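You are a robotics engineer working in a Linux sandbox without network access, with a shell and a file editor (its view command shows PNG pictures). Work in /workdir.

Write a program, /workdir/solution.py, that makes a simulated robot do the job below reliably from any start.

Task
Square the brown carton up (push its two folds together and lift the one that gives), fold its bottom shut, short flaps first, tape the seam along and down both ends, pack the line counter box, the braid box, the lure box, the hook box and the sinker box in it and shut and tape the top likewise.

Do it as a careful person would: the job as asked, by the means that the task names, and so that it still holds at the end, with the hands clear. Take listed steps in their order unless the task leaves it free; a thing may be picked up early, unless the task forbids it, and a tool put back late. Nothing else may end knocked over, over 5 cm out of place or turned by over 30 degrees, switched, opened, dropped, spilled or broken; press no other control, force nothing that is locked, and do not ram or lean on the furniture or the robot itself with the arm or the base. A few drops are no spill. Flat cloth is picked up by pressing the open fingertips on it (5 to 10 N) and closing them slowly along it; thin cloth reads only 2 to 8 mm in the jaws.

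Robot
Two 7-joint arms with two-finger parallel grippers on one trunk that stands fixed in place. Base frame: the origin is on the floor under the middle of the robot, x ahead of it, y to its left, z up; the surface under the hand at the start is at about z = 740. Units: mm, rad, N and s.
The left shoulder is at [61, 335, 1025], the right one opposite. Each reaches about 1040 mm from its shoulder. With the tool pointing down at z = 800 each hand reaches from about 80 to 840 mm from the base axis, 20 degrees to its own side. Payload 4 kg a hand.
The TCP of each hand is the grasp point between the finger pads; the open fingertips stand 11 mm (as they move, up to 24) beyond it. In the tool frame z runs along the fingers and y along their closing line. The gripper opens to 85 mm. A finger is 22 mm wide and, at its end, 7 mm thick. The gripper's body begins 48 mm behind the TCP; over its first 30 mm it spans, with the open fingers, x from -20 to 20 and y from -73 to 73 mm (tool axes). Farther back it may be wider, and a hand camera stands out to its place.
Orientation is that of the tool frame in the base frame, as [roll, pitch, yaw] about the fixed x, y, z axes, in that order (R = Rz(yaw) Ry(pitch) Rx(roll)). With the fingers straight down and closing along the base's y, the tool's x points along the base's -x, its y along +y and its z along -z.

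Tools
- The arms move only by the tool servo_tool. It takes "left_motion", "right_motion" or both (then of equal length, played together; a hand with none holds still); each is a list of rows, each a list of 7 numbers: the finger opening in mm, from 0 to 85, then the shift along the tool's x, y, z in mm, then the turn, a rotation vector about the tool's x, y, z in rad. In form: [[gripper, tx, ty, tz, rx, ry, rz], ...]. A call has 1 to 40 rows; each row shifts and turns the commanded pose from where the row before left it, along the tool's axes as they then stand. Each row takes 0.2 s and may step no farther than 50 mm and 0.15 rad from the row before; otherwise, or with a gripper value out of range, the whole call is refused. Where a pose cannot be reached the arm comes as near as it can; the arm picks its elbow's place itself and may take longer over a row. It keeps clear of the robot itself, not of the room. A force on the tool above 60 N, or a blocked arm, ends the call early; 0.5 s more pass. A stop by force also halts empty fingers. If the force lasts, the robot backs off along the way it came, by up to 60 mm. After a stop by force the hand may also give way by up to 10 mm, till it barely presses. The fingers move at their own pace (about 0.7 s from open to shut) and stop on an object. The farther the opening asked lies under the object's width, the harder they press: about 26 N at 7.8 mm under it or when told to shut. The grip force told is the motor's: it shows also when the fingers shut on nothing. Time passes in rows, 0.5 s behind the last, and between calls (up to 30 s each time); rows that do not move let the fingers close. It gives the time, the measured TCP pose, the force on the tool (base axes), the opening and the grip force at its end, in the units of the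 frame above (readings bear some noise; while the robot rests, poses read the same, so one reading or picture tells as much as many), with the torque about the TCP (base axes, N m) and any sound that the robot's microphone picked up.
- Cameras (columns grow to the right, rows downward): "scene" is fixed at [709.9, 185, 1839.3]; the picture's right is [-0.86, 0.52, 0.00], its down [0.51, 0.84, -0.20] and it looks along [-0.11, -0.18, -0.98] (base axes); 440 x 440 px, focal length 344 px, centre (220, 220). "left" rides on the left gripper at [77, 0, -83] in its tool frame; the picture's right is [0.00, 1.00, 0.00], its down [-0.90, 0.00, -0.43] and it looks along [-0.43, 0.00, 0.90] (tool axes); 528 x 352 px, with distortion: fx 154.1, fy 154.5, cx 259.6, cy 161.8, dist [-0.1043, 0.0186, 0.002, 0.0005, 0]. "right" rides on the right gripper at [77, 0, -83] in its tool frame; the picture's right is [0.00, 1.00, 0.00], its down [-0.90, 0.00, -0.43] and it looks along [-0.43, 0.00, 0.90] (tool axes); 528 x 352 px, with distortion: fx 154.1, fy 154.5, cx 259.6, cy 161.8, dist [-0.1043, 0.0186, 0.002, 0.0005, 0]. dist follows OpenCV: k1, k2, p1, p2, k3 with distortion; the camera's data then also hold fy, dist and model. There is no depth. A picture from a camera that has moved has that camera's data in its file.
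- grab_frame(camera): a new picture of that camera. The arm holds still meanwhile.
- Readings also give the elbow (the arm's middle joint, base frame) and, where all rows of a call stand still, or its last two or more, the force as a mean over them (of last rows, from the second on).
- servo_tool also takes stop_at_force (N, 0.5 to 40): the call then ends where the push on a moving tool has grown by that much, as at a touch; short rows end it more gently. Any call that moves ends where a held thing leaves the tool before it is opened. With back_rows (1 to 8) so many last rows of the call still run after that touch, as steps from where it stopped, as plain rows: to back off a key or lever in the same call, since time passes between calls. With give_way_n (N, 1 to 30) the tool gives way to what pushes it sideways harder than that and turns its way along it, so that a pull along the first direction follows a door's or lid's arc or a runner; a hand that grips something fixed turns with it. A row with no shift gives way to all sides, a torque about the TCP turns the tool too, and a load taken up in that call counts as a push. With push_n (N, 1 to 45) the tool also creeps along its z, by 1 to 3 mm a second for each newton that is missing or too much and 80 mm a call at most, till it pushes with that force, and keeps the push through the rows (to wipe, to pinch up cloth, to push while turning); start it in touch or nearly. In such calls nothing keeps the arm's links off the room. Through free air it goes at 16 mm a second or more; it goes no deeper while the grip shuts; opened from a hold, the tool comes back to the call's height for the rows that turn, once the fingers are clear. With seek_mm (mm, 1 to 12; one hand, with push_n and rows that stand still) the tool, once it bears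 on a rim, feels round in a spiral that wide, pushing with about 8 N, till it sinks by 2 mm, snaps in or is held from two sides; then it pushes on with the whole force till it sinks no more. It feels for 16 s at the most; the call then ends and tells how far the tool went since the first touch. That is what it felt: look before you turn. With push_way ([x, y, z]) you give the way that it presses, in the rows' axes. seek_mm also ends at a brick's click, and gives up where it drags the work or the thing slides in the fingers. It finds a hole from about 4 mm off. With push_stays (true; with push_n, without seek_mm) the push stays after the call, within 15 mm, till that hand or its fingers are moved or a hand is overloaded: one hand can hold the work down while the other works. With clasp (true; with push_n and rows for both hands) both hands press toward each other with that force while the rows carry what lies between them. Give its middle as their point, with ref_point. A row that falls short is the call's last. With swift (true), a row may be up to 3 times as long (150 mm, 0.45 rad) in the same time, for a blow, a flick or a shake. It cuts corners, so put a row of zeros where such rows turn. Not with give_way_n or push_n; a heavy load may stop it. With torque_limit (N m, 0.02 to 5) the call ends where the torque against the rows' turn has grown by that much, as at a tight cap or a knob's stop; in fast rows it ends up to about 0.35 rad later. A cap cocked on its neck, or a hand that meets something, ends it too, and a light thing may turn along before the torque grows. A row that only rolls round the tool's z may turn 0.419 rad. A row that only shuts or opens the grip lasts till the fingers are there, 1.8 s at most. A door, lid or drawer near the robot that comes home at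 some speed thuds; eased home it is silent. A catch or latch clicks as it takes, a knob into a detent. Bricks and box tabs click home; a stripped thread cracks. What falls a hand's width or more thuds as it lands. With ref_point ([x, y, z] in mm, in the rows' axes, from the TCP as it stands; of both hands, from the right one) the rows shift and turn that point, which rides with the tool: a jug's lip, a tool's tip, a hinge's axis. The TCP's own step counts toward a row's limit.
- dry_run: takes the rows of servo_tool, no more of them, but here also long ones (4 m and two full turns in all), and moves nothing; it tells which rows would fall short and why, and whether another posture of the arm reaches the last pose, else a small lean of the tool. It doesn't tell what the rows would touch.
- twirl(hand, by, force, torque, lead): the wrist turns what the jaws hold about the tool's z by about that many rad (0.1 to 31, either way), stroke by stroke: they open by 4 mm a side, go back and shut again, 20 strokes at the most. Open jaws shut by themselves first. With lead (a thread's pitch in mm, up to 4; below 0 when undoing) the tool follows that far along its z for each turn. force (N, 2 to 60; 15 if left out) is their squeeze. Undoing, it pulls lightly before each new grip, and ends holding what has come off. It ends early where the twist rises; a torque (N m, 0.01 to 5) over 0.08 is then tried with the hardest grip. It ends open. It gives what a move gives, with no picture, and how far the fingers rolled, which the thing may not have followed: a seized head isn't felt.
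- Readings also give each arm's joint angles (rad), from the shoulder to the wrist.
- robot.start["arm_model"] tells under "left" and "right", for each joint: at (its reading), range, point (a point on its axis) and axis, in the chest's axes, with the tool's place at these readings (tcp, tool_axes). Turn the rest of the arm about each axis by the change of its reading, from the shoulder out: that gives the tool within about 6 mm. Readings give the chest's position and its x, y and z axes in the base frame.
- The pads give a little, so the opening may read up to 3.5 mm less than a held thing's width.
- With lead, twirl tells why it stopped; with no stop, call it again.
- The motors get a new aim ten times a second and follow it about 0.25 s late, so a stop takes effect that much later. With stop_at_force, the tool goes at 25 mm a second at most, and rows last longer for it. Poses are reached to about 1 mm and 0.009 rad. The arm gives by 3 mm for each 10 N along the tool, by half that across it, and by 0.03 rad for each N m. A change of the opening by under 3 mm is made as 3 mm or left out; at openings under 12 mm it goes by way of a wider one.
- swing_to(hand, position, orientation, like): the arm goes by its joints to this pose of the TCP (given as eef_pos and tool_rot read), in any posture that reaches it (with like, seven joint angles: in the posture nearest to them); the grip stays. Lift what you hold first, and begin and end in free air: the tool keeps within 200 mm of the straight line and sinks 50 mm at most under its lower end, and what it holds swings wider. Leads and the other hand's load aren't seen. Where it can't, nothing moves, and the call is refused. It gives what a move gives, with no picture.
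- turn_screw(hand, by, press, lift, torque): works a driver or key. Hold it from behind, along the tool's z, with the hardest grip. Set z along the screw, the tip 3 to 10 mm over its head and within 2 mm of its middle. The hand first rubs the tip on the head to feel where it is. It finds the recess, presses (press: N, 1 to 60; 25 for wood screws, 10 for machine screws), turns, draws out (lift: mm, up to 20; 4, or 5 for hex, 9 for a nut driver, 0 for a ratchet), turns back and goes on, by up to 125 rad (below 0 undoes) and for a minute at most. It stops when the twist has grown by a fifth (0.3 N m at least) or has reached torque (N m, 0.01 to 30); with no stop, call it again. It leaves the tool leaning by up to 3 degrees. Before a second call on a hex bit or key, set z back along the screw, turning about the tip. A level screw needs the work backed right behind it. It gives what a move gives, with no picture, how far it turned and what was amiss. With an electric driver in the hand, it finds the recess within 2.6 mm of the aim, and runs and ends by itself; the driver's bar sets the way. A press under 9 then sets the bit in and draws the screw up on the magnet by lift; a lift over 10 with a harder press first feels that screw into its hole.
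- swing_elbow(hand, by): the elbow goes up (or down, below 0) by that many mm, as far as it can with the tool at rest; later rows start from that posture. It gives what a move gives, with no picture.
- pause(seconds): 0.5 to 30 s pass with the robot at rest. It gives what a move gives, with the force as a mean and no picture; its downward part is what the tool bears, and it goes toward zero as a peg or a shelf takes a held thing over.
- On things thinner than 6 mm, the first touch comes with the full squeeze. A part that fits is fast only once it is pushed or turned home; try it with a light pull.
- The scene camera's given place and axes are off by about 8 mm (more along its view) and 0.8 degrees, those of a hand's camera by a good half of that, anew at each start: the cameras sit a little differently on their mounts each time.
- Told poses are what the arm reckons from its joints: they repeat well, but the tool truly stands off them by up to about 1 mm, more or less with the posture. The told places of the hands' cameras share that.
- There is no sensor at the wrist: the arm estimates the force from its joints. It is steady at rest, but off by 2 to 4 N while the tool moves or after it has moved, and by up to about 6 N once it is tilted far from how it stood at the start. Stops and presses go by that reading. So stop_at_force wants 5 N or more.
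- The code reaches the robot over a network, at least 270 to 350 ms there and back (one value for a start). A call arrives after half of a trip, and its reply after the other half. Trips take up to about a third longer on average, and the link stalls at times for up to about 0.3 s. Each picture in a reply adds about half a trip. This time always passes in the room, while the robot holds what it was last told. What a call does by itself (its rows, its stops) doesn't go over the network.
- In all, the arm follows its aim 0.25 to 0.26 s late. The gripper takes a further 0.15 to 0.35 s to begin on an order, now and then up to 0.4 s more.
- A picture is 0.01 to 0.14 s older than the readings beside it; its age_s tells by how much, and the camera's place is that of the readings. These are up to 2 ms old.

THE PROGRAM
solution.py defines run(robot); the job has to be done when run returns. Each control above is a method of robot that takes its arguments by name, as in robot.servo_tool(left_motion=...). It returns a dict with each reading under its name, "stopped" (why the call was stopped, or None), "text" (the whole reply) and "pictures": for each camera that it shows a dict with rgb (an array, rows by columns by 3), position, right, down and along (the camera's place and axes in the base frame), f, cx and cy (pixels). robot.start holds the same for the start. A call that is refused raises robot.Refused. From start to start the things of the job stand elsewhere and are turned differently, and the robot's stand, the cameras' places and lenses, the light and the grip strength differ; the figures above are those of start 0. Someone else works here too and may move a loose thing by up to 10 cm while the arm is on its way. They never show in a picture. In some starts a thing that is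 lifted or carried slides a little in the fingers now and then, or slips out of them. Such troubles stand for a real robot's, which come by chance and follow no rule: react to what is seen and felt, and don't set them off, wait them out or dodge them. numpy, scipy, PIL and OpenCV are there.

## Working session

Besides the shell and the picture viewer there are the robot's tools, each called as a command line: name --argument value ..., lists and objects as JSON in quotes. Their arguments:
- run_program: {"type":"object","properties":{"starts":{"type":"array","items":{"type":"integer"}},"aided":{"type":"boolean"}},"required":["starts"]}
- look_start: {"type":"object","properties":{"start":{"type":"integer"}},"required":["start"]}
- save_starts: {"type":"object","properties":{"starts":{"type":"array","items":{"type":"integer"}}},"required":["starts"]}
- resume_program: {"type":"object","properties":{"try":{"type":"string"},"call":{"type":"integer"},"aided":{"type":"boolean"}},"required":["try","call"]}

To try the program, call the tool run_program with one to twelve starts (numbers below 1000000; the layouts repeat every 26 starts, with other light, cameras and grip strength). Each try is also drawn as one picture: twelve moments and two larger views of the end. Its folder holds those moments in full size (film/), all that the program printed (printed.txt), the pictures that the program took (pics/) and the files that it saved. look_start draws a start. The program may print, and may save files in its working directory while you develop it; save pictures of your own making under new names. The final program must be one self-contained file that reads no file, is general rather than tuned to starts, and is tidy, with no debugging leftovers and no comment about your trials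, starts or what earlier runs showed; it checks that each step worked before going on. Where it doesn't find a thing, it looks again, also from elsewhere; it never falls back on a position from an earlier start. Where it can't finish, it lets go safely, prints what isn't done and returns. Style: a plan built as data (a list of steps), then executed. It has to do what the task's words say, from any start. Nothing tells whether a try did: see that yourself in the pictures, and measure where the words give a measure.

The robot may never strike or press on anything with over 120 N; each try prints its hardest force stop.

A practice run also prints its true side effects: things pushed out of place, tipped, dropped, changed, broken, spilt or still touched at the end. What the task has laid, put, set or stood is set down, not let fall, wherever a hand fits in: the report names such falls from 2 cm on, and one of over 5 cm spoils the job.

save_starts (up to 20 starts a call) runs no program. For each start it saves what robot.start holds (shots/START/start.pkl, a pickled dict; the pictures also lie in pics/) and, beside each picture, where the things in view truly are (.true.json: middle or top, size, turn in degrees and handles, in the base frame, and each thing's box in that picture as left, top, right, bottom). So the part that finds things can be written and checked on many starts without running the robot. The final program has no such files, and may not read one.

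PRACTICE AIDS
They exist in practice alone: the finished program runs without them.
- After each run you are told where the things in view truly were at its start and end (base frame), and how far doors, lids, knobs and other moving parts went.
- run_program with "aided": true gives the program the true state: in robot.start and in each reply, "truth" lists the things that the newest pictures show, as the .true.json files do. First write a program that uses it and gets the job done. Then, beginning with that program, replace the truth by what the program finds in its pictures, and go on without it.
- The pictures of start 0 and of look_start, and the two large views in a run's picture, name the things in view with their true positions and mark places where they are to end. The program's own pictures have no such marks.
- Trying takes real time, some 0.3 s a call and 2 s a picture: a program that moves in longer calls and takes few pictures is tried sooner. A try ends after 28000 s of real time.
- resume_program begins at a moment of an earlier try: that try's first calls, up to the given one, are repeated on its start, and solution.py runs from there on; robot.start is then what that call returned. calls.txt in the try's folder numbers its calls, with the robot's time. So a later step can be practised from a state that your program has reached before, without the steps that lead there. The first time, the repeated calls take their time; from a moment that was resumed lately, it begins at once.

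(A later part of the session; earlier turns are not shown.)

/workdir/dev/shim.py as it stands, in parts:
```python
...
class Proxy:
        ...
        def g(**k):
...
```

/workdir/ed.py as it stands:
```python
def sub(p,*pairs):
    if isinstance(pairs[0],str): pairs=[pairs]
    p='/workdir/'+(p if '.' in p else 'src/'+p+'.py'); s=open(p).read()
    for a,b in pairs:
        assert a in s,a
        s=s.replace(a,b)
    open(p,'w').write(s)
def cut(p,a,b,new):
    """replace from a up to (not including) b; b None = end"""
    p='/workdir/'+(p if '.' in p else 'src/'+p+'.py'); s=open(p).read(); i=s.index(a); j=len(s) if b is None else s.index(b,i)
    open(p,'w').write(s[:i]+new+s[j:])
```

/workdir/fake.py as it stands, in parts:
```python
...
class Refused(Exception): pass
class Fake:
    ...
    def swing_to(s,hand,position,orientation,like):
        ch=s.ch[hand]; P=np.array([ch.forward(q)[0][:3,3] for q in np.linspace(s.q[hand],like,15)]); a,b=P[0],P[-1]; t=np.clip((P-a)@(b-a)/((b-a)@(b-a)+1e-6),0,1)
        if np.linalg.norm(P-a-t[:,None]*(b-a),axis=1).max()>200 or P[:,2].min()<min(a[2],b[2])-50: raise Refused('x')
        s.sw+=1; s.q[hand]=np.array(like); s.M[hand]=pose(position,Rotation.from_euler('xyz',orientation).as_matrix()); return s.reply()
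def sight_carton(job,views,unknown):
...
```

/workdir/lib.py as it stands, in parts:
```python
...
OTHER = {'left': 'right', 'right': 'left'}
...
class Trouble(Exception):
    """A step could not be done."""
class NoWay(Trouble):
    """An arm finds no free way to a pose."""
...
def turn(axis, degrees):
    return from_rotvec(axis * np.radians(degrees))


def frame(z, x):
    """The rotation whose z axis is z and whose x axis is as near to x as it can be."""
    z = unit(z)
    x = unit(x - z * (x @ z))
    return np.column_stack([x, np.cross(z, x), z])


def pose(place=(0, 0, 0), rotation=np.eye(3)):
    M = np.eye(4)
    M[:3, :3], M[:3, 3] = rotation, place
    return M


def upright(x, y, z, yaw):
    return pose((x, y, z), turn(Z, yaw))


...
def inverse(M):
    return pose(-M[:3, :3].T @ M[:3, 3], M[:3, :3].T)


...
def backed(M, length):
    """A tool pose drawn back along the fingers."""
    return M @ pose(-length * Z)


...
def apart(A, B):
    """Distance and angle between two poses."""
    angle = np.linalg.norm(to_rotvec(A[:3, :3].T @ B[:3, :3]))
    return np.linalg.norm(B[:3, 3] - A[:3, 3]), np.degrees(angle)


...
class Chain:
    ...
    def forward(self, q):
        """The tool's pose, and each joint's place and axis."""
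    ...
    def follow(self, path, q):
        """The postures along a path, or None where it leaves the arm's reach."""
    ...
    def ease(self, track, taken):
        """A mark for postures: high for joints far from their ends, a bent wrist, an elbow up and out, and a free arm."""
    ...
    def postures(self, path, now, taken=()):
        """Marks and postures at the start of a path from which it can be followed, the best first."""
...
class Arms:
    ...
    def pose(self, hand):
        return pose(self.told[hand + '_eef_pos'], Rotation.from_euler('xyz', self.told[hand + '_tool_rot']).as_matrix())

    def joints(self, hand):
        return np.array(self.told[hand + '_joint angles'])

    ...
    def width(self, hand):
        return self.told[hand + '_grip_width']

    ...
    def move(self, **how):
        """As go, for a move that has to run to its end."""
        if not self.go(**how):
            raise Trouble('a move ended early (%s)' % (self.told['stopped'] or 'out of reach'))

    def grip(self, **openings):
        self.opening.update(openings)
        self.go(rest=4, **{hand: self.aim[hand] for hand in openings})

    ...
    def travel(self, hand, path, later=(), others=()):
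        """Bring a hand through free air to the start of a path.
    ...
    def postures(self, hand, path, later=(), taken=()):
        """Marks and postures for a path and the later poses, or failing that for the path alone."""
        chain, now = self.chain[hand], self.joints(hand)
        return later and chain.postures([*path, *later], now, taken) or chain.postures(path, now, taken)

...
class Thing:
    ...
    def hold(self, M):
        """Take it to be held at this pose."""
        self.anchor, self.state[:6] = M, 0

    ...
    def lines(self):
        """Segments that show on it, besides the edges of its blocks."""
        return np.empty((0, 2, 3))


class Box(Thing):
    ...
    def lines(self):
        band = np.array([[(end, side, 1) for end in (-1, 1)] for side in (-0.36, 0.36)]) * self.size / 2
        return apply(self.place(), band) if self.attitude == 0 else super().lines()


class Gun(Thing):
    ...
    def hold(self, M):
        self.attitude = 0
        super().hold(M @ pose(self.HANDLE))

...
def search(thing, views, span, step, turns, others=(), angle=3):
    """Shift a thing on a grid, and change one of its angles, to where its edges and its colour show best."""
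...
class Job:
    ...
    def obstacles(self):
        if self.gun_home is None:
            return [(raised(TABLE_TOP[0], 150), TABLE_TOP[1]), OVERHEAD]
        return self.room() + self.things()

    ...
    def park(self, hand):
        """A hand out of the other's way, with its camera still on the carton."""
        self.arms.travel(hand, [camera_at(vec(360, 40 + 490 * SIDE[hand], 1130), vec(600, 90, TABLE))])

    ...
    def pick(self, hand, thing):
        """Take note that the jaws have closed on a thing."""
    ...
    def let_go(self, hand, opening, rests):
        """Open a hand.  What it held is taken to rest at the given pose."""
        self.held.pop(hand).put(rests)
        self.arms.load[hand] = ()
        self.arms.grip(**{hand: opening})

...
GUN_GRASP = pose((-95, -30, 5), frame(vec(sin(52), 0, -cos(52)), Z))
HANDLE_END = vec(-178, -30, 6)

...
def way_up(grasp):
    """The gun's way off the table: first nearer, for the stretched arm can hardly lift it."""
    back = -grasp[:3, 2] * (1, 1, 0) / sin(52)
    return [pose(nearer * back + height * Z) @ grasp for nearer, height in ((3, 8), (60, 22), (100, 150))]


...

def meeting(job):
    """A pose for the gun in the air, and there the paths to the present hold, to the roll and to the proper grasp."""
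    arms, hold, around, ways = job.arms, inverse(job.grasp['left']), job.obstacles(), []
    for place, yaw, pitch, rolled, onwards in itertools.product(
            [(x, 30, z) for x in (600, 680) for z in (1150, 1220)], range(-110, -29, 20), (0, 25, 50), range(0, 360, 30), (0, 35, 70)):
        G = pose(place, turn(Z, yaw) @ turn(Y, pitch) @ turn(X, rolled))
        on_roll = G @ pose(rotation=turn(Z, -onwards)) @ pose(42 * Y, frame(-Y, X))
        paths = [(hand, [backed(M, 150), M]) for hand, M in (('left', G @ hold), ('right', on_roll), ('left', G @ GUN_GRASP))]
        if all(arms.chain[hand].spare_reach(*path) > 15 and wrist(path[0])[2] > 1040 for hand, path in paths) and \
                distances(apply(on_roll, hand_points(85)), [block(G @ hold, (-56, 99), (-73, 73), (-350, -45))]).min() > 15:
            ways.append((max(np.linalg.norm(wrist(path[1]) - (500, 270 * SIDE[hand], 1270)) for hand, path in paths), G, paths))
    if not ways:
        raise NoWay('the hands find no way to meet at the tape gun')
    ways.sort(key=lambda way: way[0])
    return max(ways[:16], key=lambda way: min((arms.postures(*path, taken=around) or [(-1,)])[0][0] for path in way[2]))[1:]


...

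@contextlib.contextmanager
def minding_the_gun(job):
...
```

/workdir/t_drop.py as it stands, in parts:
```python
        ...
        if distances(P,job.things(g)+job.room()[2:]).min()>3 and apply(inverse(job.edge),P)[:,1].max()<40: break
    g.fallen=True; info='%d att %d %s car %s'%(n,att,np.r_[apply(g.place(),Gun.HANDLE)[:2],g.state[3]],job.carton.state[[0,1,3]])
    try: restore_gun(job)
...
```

```bash
cd /workdir && cut -c1-200 runs/061_start124/log.txt | grep -v "^  File\|^    " | tail -n +8 | head -50
```

```text
  SEE held #1 tape gun [-0.5  0.2  2.  -2.  -0.  -0.7] 73 5 None
103 248s servo lift_gun L 830 183 924 F -2 -2 -2 g22.7 q[7 90 20 126 178 -72 -143]  
104 250s swing regrip_gun L 822 184 1148 F -2 -1 -2 g22.7 q[8 60 22 128 178 -73 -144]  
104 swing_to REFUSED it found no way there; nothing moved 850 152 1131 -26 74 -77 125 74 25 -97
104 swing_to REFUSED it found no way there; nothing moved 887 154 1019 -24 95 -77 115 70 26 -104
105 252s swing regrip_gun L 795 187 1255 F -3 -1 -2 g22.7 q[8 45 22 129 178 -73 -143]  
105 swing_to REFUSED it found no way there; nothing moved 834 132 1222 -24 63 -77 122 70 26 -104
105 swing_to REFUSED it found no way there; nothing moved 900 200 1167 -21 76 -65 104 55 33 -106
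106 255s swing regrip_gun L 774 189 1307 F -2 -2 -3 g22.7 q[8 38 22 130 178 -73 -143]  
106 swing_to REFUSED it found no way there; nothing moved 830 170 1272 -21 53 -65 117 55 33 -106
107 257s swing regrip_gun L 763 188 1332 F -2 -2 -2 g22.7 q[9 34 22 130 178 -73 -144]  
107 swing_to REFUSED it found no way there; nothing moved 830 145 1217 -26 61 -75 126 73 24 -98
107 swing_to REFUSED it found no way there; nothing moved 879 150 1113 -24 82 -77 116 70 26 -104
108 259s swing regrip_gun L 756 189 1344 F -2 -2 -2 g22.7 q[9 32 22 130 178 -73 -144]  
108 swing_to REFUSED it found no way there; nothing moved 819 127 1264 -24 56 -77 123 70 26 -104
108 swing_to REFUSED it found no way there; nothing moved 888 195 1216 -21 70 -65 105 56 33 -106
108 swing_to REFUSED it found no way there; nothing moved 866 62 1231 -18 79 -93 105 86 27 -119
109 262s swing regrip_gun L 753 189 1350 F -1 -2 -2 g22.7 q[9 31 22 130 178 -73 -144]  
109 swing_to REFUSED it found no way there; nothing moved 827 144 1226 -26 59 -75 126 74 24 -98
109 swing_to REFUSED it found no way there; nothing moved 876 149 1123 -24 81 -77 116 70 26 -104
110 264s swing regrip_gun L 751 189 1353 F -2 -2 -3 g22.7 q[9 30 22 131 178 -72 -143]  
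110 swing_to REFUSED it found no way there; nothing moved 817 126 1268 -24 55 -77 123 70 26 -104
110 swing_to REFUSED it found no way there; nothing moved 885 194 1220 -21 69 -65 105 55 33 -106
110 swing_to REFUSED it found no way there; nothing moved 863 61 1235 -18 79 -93 105 86 28 -118
111 267s swing regrip_gun L 751 190 1356 F -0 -3 -2 g22.7 q[9 30 22 130 179 -73 -144]  
111 swing_to REFUSED it found no way there; nothing moved 826 143 1228 -26 59 -75 126 74 25 -97
111 swing_to REFUSED it found no way there; nothing moved 876 148 1126 -24 80 -77 116 70 26 -104
112 269s swing regrip_gun L 751 188 1356 F -1 -2 -2 g22.7 q[9 30 22 130 179 -72 -144]  
112 swing_to REFUSED it found no way there; nothing moved 816 125 1269 -24 55 -77 123 70 26 -104
112 swing_to REFUSED it found no way there; nothing moved 886 194 1222 -20 69 -65 105 56 33 -106
112 swing_to REFUSED it found no way there; nothing moved 864 61 1237 -17 79 -93 105 86 28 -119
112 swing_to REFUSED it found no way there; nothing moved 826 143 1229 -25 59 -75 126 74 25 -98
112 swing_to REFUSED it found no way there; nothing moved 830 276 1196 -24 52 -48 126 46 35 -83
112 swing_to REFUSED it found no way there; nothing moved 842 45 1046 -21 97 -95 122 97 23 -113
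112 swing_to REFUSED it found no way there; nothing moved 788 28 1256 -21 63 -95 126 97 23 -113
112 swing_to REFUSED it found no way there; nothing moved 876 148 1126 -24 80 -77 116 71 26 -104
112 swing_to REFUSED it found no way there; nothing moved 816 125 1269 -24 55 -77 123 71 26 -104
112 swing_to REFUSED it found no way there; nothing moved 873 260 1128 -23 69 -53 116 46 35 -92
112 swing_to REFUSED it found no way there; nothing moved 828 245 1237 -23 50 -53 123 46 35 -92
112 swing_to REFUSED it found no way there; nothing moved 855 52 1133 -20 88 -94 116 91 24 -115
112 swing_to REFUSED it found no way there; nothing moved 781 26 1296 -20 59 -94 123 91 24 -115
112 swing_to REFUSED it found no way there; nothing moved 886 194 1222 -20 69 -65 105 56 33 -106
112 swing_to REFUSED it found no way there; nothing moved 882 258 1219 -19 64 -49 105 41 39 -102
112 swing_to REFUSED it found no way there; nothing moved 864 61 1237 -17 79 -93 105 86 28 -119
Traceback (most recent call last):
<run_path>.NoWay: the left arm finds no way to [  586.   126.  1243.]
```

```bash
cd /workdir && cat > t_sw.py <<'E'
import glob,re,collections,numpy as np
C=collections.Counter()
for f in sorted(glob.glob('runs/0[4-6]*/log.txt')):
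    q={}; g={}; last=None; lines=open(f).read().split('\n')
    for i,l in enumerate(lines):
        m=re.search(r'swing_to REFUSED (.*?) (-?\d+(?: -?\d+){9})$',l)
        if m:
            v=np.array(m.group(2).split(),float); nxt=next((x for x in lines[i:] if re.search(r' [LR] -?\d+',x) and 'REF' not in x),' L 0'); h=re.search(r' ([LR]) -?\d+',nxt).group(1)
            if h in q: C[('refused',h,'gun' if 21<g[h]<24 else 'other','flip' if q[h][5]*v[8]<0 else 'same')]+=1; C[('refrun',f[5:17],h,'gun' if 21<g[h]<24 else 'other')]+=1
        for h,gg,qq in re.findall(r'([LR]) -?\d+ -?\d+ -?\d+ F [-\d ]+ g([\d.]+) q\[([^]]*)\]',l):
            n=np.array(qq.split(),float)
            if ' swing ' in l and h in q: C[('ok',h,'gun' if 21<g[h]<24 else 'other','flip' if q[h][5]*n[5]<0 else 'same')]+=1
            q[h]=n; g[h]=float(gg)
for k in sorted(C):
    if k[0]!='refrun': print(k,C[k])
print([(k[1:],v) for k,v in C.items() if k[0]=='refrun'])
E
python t_sw.py
```

```text
('ok', 'L', 'gun', 'same') 11
('ok', 'L', 'other', 'flip') 154
('ok', 'L', 'other', 'same') 561
('ok', 'R', 'other', 'flip') 96
('ok', 'R', 'other', 'same') 170
('refused', 'L', 'gun', 'flip') 47
('refused', 'L', 'gun', 'same') 19
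('refused', 'L', 'other', 'same') 5
('refused', 'R', 'other', 'flip') 1
[(('040_start1/l', 'L', 'gun'), 7), (('044_start0/l', 'R', 'other'), 1), (('044_start2/l', 'L', 'other'), 1), (('050_start21/', 'L', 'other'), 1), (('052_start117', 'L', 'other'), 1), (('052_start117', 'L', 'gun'), 26), (('053_start119', 'L', 'other'), 1), (('053_start123', 'L', 'other'), 1), (('061_start124', 'L', 'gun'), 33)]
```

```bash
cd /workdir && python - <<'E'
from ed import *
sub('fake.py',("        s.sw+=1;","        if s.job.held.get(hand) is s.job.gun and apart(s.M[hand],ch.forward(np.array(like))[0])[1]>25: raise Refused('x')\n        s.sw+=1;"))
cut('70_shut','    if not ways:\n        raise NoWay(\'the hands','@contextlib.contextmanager','''    best, chain = (-np.inf, None), arms.chain['left']
    for number, (_, G, paths) in enumerate(sorted(ways, key=lambda way: way[0])):
        track = chain.follow([arms.aim['left'], *paths[0][1][::-1]], arms.joints('left'))
        if track is not None and chain.ease(track[-3:], around) > best[0]:
            marks = [(arms.postures(hand, path + later[hand], taken=around) or [(-1,)])[0][0] for hand, path in paths[1:]]
            best = max(best, (min(chain.ease(track[-3:], around), *marks), (G, paths)), key=lambda way: way[0])
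        if best[0] > 0.15 - number / 500:
            return best[1]
    raise NoWay('the hands find no way to meet at the tape gun')


def regrip_gun(job):
    """Pass the gun to the right hand, which takes it by the roll, and take it back by the proper grasp."""
    arms, gun = job.arms, job.gun
    later = {'left': way_up(job.gun_rest @ GUN_GRASP)[::-1], 'right': []}
    G, paths = meeting(job, later)
    arms.travel('left', paths[0][1][::-1], others=paths[1][1])
    for hand, path in paths[1:]:
        giver = OTHER[hand]
        arms.opening[hand] = 85
        arms.travel(hand, path + later[hand])
        arms.move(**{hand: path[1]}, speed=25, rest=1, guard=15)
        arms.grip(**{hand: 0})
        if arms.width(hand) < 19:
            raise Trouble('the %s hand does not get the tape gun' % hand)
        job.let_go(giver, 85, G)
        gun.hold(G)
        job.pick(hand, gun)
        arms.move(**{giver: backed(arms.aim[giver], 150)}, speed=25, guard=15)
    job.park('right')


''')
sub('70_shut',"def meeting(job):","def meeting(job, later):")
sub('t_drop.py',"    g.fallen=True;","    job.park('right'); g.fallen=True;")
E
cat src/*.py > lib.py
timeout 570 python t_drop.py 2 16 7 "[0,1,1,2,2,2,3]" > /tmp/a.txt 2>&1 & timeout 570 python t_drop.py 3 16 7 "[0,1,1,2,2,2,3]" > /tmp/b.txt 2>&1; wait; cat /tmp/a.txt /tmp/b.txt | sort -k3,3n | sed 's/[a-z_]* limit q. .;//g' | grep "TROUBLE\|;\|Err" | cut -c1-170; cat /tmp/a.txt /tmp/b.txt | grep -o " [0-9]*s" | tr -d '\n'
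```

```text
1 att 1 [804. 267. -83.] car [620.  70.  90.] TROUBLE the left arm finds no way to [801. 294. 860.] in ['restore_gun:1769', 'lift_gun:1643', 'travel:80'] sw 0 3s
12 att 1 [741. 241. -47.] car [650.  90.  95.] sw 4 10s lift_gun l table -0;
16 att 1 [793. 149. -50.] car [620.  30.  80.] sw 3 21s lay_gun_down l arm-thing 1; let_go l arm-thing 1;
0 att 2 [709. 319. -57.] car [600. 140. 110.] TROUBLE the hands find no way to meet at the tape gun in ['restore_gun:1772', 'regrip_gun:1728'] sw 1 2s
12 att 2 [808. 162. -51.] car [650.  90.  95.] TROUBLE the hands find no way to meet at the tape gun in ['restore_gun:1772', 'regrip_gun:1728'] sw 0 1s lift_gun l hand-th
13 att 2 [671. 299. -49.] car [610.  20.  80.] TROUBLE the hands find no way to meet at the tape gun in ['restore_gun:1772', 'regrip_gun:1728'] sw 0 3s
15 att 2 [860. 197. -49.] car [630.  90.  95.] TROUBLE the hands find no way to meet at the tape gun in ['restore_gun:1772', 'regrip_gun:1728'] sw 0 2s
16 att 2 [718. 217. -30.] car [620.  30.  80.] TROUBLE the hands find no way to meet at the tape gun in ['restore_gun:1772', 'regrip_gun:1728'] sw 1 3s
2 att 2 [823. 170. -50.] car [640.  70.  90.] TROUBLE the hands find no way to meet at the tape gun in ['restore_gun:1772', 'regrip_gun:1728'] sw 0 2s
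21 att 2 [857. 173. -29.] car [660.  70.  90.] TROUBLE the hands find no way to meet at the tape gun in ['restore_gun:1772', 'regrip_gun:1728'] sw 1 3s
25 att 2 [865. 293. -45.] car [660. 100. 100.] TROUBLE the hands find no way to meet at the tape gun in ['restore_gun:1772', 'regrip_gun:1728'] sw 1 2s
4 att 2 [770. 247. -80.] car [620.  90.  95.] TROUBLE the hands find no way to meet at the tape gun in ['restore_gun:1772', 'regrip_gun:1728'] sw 0 2s
4 att 2 [874. 244. -35.] car [620.  90.  95.] TROUBLE the hands find no way to meet at the tape gun in ['restore_gun:1772', 'regrip_gun:1728'] sw 1 3s
5 att 2 [902. 171. -38.] car [620. 110. 100.] TROUBLE the hands find no way to meet at the tape gun in ['restore_gun:1772', 'regrip_gun:1728'] sw 1 4s
5 att 2 [927. 241. -52.] car [620. 110. 100.] TROUBLE the hands find no way to meet at the tape gun in ['restore_gun:1772', 'regrip_gun:1728'] sw 1 4s
7 att 2 [807. 225. -58.] car [630.  90.  95.] TROUBLE the hands find no way to meet at the tape gun in ['restore_gun:1772', 'regrip_gun:1728'] sw 0 3s
8 att 2 [806. 197. -23.] car [580. 110. 100.] TROUBLE the hands find no way to meet at the tape gun in ['restore_gun:1772', 'regrip_gun:1728'] sw 2 2s
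11 att 3 [845. 167. -44.] car [640.  40.  85.] TROUBLE the hands find no way to meet at the tape gun in ['restore_gun:1772', 'regrip_gun:1728'] sw 0 20s
20 att 3 [811. 194. -80.] car [590.  70.  90.] TROUBLE the hands find no way to meet at the tape gun in ['restore_gun:1772', 'regrip_gun:1728'] sw 0 10s
 s 9s s 4s s 4s s 17s s 1s s 10s s 1s s 20s s 16s s 7s s 1s s 10s s 2s s 10s s 3s s 2s s 5s s 2s s 17s s 3s s 1s s 2s s 11s s 3s s 2s s 11s s 21s s 3s s 3s s 3s s 12s s 2s
```

```bash
cd /workdir && python - <<'E'
from ed import *
cut('70_shut','def meeting','@contextlib.contextmanager','''def regrip_paths(job):
    """Paths on which the left hand brings the gun, the right one rolls it over and the left one takes it back."""
    arms, around = job.arms, job.obstacles()
    rolled = np.degrees(np.arctan2(*(arms.aim['left'] @ job.grasp['left'])[2, 1:3])) % 360
    down, best = way_up(job.gun_rest @ GUN_GRASP)[::-1], (-0.5, None)
    for yaw, pitch, x, y, turned in itertools.product((-70, -90, -50, -110), (0, 25), (680, 600, 760), (30, -50),
                                                      (rolled, rolled - 360)):
        G = pose((x, y, 1150), turn(Z, yaw) @ turn(Y, pitch) @ turn(X, rolled))
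        rolling = [G @ ROLL_GRASP @ upright(0, 0, 0, angle) for angle in np.linspace(0, turned, 5)]
        brought, taken = G @ inverse(job.grasp['left']), rolling[-1] @ inverse(ROLL_GRASP) @ GUN_GRASP
        paths = [brought, backed(brought, 150)], [backed(rolling[0], 150), *rolling], [backed(taken, 150), taken, *down]
        track = arms.chain['left'].follow([arms.aim['left'], *paths[0]], arms.joints('left'))
        mark = -1 if track is None else arms.chain['left'].ease(track[-3:], around)
        for hand, path in (('right', paths[1]), ('left', paths[2])):
            if mark > best[0]:
                mark = min(mark, (arms.postures(hand, path, taken=around) or [(-1,)])[0][0])
        best = max(best, (mark, paths), key=lambda entry: entry[0])
        if best[0] > 0.12:
            break
    if best[1] is None:
        raise NoWay('the hands find no way to meet at the tape gun')
    return best[1]


def pass_gun(job, hand, path, grasp):
    """Let this hand take the gun out of the other one."""
    arms, giver, G = job.arms, OTHER[hand], path[1] @ inverse(grasp)
    arms.opening[hand] = 85
    arms.travel(hand, path)
    arms.move(**{hand: path[1]}, speed=25, rest=1, guard=15)
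    arms.grip(**{hand: 0})
    if arms.width(hand) < 19:
        raise Trouble('the %s hand does not get the tape gun' % hand)
    job.let_go(giver, 85, G)
    job.gun.hold(arms.pose(hand) @ inverse(grasp))
    job.pick(hand, job.gun)
    arms.move(**{giver: backed(arms.aim[giver], 150)}, speed=25, guard=15)


def regrip_gun(job):
    """Change any hold of the left hand on the gun for the proper grasp."""
    bringing, rolling, taking = regrip_paths(job)
    job.arms.travel('left', bringing)
    pass_gun(job, 'right', rolling, ROLL_GRASP)
    job.arms.move(right=rolling[2:], spin=25)
    pass_gun(job, 'left', taking, GUN_GRASP)
    job.park('right')


''')
sub('70_shut',"HANDLE_END =","ROLL_GRASP = upright(0, 0, 0, -70) @ pose(42 * Y, frame(-Y, X))\nHANDLE_END =")
E
cat src/*.py > lib.py
timeout 570 python t_drop.py 2 16 7 "[0,1,1,2,2,2,3]" > /tmp/a.txt 2>&1 & timeout 570 python t_drop.py 3 16 7 "[0,1,1,2,2,2,3]" > /tmp/b.txt 2>&1; wait; cat /tmp/a.txt /tmp/b.txt | sort -k3,3n | sed 's/[a-z_]* limit q. .;//g' | grep "TROUBLE\|;\|Err" | cut -c1-190; cat /tmp/a.txt /tmp/b.txt | grep -o " [0-9][0-9]*s" | tr -d '\n'
```

```text
21 att 0 [781. 200. -45.] car [660.  70.  90.] TROUBLE a move ended early (out of reach) in ['restore_gun:1779', 'regrip_gun:1748', 'pass_gun:1739'] sw 2 10s   pass_gun r REACH 12;
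1 att 1 [804. 267. -83.] car [620.  70.  90.] TROUBLE the left arm finds no way to [801. 294. 860.] in ['restore_gun:1776', 'lift_gun:1644', 'travel:80'] sw 0 3s
11 att 1 [896. 152. -13.] car [640.  40.  85.] TROUBLE the left arm finds no way to [ 600.   45. 1125.] in ['restore_gun:1779', 'regrip_gun:1745', 'travel:80'] sw 2 16s
12 att 1 [741. 241. -47.] car [650.  90.  95.] sw 0 9s lift_gun l table -0;
20 att 1 [882. 118. -65.] car [590.  70.  90.] TROUBLE the right arm finds no way to [ 600. -230. 1216.] in ['restore_gun:1779', 'regrip_gun:1746', 'pass_gun:1731', 'travel:80'] sw 3 16s
22 att 1 [730. 342. -36.] car [620.  90.  95.] sw 10 11s  pass_gun r arm-thing 1;
6 att 1 [939. 223. -29.] car [620. 140. 105.] sw 11 11s  pass_gun r arm-thing -1;
0 att 2 [709. 319. -57.] car [600. 140. 110.] TROUBLE the right arm finds no way to [ 666. -150. 1150.] in ['restore_gun:1779', 'regrip_gun:1746', 'pass_gun:1731', 'travel:80'] sw 4 15s
12 att 2 [808. 162. -51.] car [650.  90.  95.] TROUBLE the left hand does not get the tape gun in ['restore_gun:1779', 'regrip_gun:1748'] sw 0 4s lift_gun l hand-thing -5; pass_gun l arm-thi
13 att 2 [671. 299. -49.] car [610.  20.  80.] TROUBLE the left hand does not get the tape gun in ['restore_gun:1779', 'regrip_gun:1748'] sw 0 12s 
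15 att 2 [860. 197. -49.] car [630.  90.  95.] TROUBLE the left hand does not get the tape gun in ['restore_gun:1779', 'regrip_gun:1748'] sw 1 11s 
16 att 2 [718. 217. -30.] car [620.  30.  80.] TROUBLE the left hand does not get the tape gun in ['restore_gun:1779', 'regrip_gun:1748'] sw 2 12s 
2 att 2 [823. 170. -50.] car [640.  70.  90.] TROUBLE the left hand does not get the tape gun in ['restore_gun:1779', 'regrip_gun:1748'] sw 0 11s 
21 att 2 [857. 173. -29.] car [660.  70.  90.] TROUBLE the left hand does not get the tape gun in ['restore_gun:1779', 'regrip_gun:1748'] sw 2 13s 
25 att 2 [865. 293. -45.] car [660. 100. 100.] TROUBLE the right arm finds no way to [ 666. -150. 1150.] in ['restore_gun:1779', 'regrip_gun:1746', 'pass_gun:1731', 'travel:80'] sw 1 15s
4 att 2 [770. 247. -80.] car [620.  90.  95.] TROUBLE the right arm finds no way to [ 666. -150. 1150.] in ['restore_gun:1779', 'regrip_gun:1746', 'pass_gun:1731', 'travel:80'] sw 0 21s
4 att 2 [874. 244. -35.] car [620.  90.  95.] TROUBLE the right arm finds no way to [ 666. -150. 1150.] in ['restore_gun:1779', 'regrip_gun:1746', 'pass_gun:1731', 'travel:80'] sw 1 15s
5 att 2 [902. 171. -38.] car [620. 110. 100.] TROUBLE the hands find no way to meet at the tape gun in ['restore_gun:1779', 'regrip_gun:1744'] sw 1 9s
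5 att 2 [927. 241. -52.] car [620. 110. 100.] TROUBLE the hands find no way to meet at the tape gun in ['restore_gun:1779', 'regrip_gun:1744'] sw 1 10s
7 att 2 [807. 225. -58.] car [630.  90.  95.] TROUBLE the left hand does not get the tape gun in ['restore_gun:1779', 'regrip_gun:1748'] sw 1 11s 
8 att 2 [806. 197. -23.] car [580. 110. 100.] TROUBLE the right arm finds no way to [ 666. -150. 1150.] in ['restore_gun:1779', 'regrip_gun:1746', 'pass_gun:1731', 'travel:80'] sw 2 16s
11 att 3 [845. 167. -44.] car [640.  40.  85.] TROUBLE the hands find no way to meet at the tape gun in ['restore_gun:1779', 'regrip_gun:1744'] sw 0 11s
14 att 3 [782. 311. -70.] car [580.  90.  95.] TROUBLE the hands find no way to meet at the tape gun in ['restore_gun:1779', 'regrip_gun:1744'] sw 1 9s
20 att 3 [811. 194. -80.] car [590.  70.  90.] TROUBLE the hands find no way to meet at the tape gun in ['restore_gun:1779', 'regrip_gun:1744'] sw 0 6s
 11s 9s 10s 16s 1s 9s 1s 11s 9s 16s 1s 11s 11s 6s 3s 11s 10s 16s 11s 15s 4s 15s 10s 12s 15s 11s 11s 11s 12s 13s 11s 21s
```

```bash
cd /workdir && ls && wc -l src/*.py
```

```text
__pycache__
all.sh
an.py
bak
build.sh
crops.py
dbg.py
dev
ed.py
fake.py
g1.py
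layouts.pkl
lg.sh
lib.py
lk.py
ls_pics.py
mk.sh
mont.py
old_solution.py
pics
plotl.py
res.py
runs
rv.py
shots
solution.py
src
start0
t_233.py
t_233b.py
t_box.py
t_car.py
t_col.py
t_drop.py
t_edge.py
t_find.py
t_fl.py
t_flat.py
t_g.py
t_in.py
t_lab.py
t_lines.py
t_meet.py
t_patch.py
t_round.py
t_see.py
t_slide.py
t_spot.py
t_sw.py
t_tape.py
tools.py
v
v.png
z.py
   143 src/10_geometry.py
   354 src/20_arms.py
   158 src/30_things.py
   299 src/40_sight.py
   262 src/50_job.py
   203 src/60_square.py
   500 src/70_shut.py
   257 src/80_pack.py
    68 src/90_plan.py
  2244 total
```

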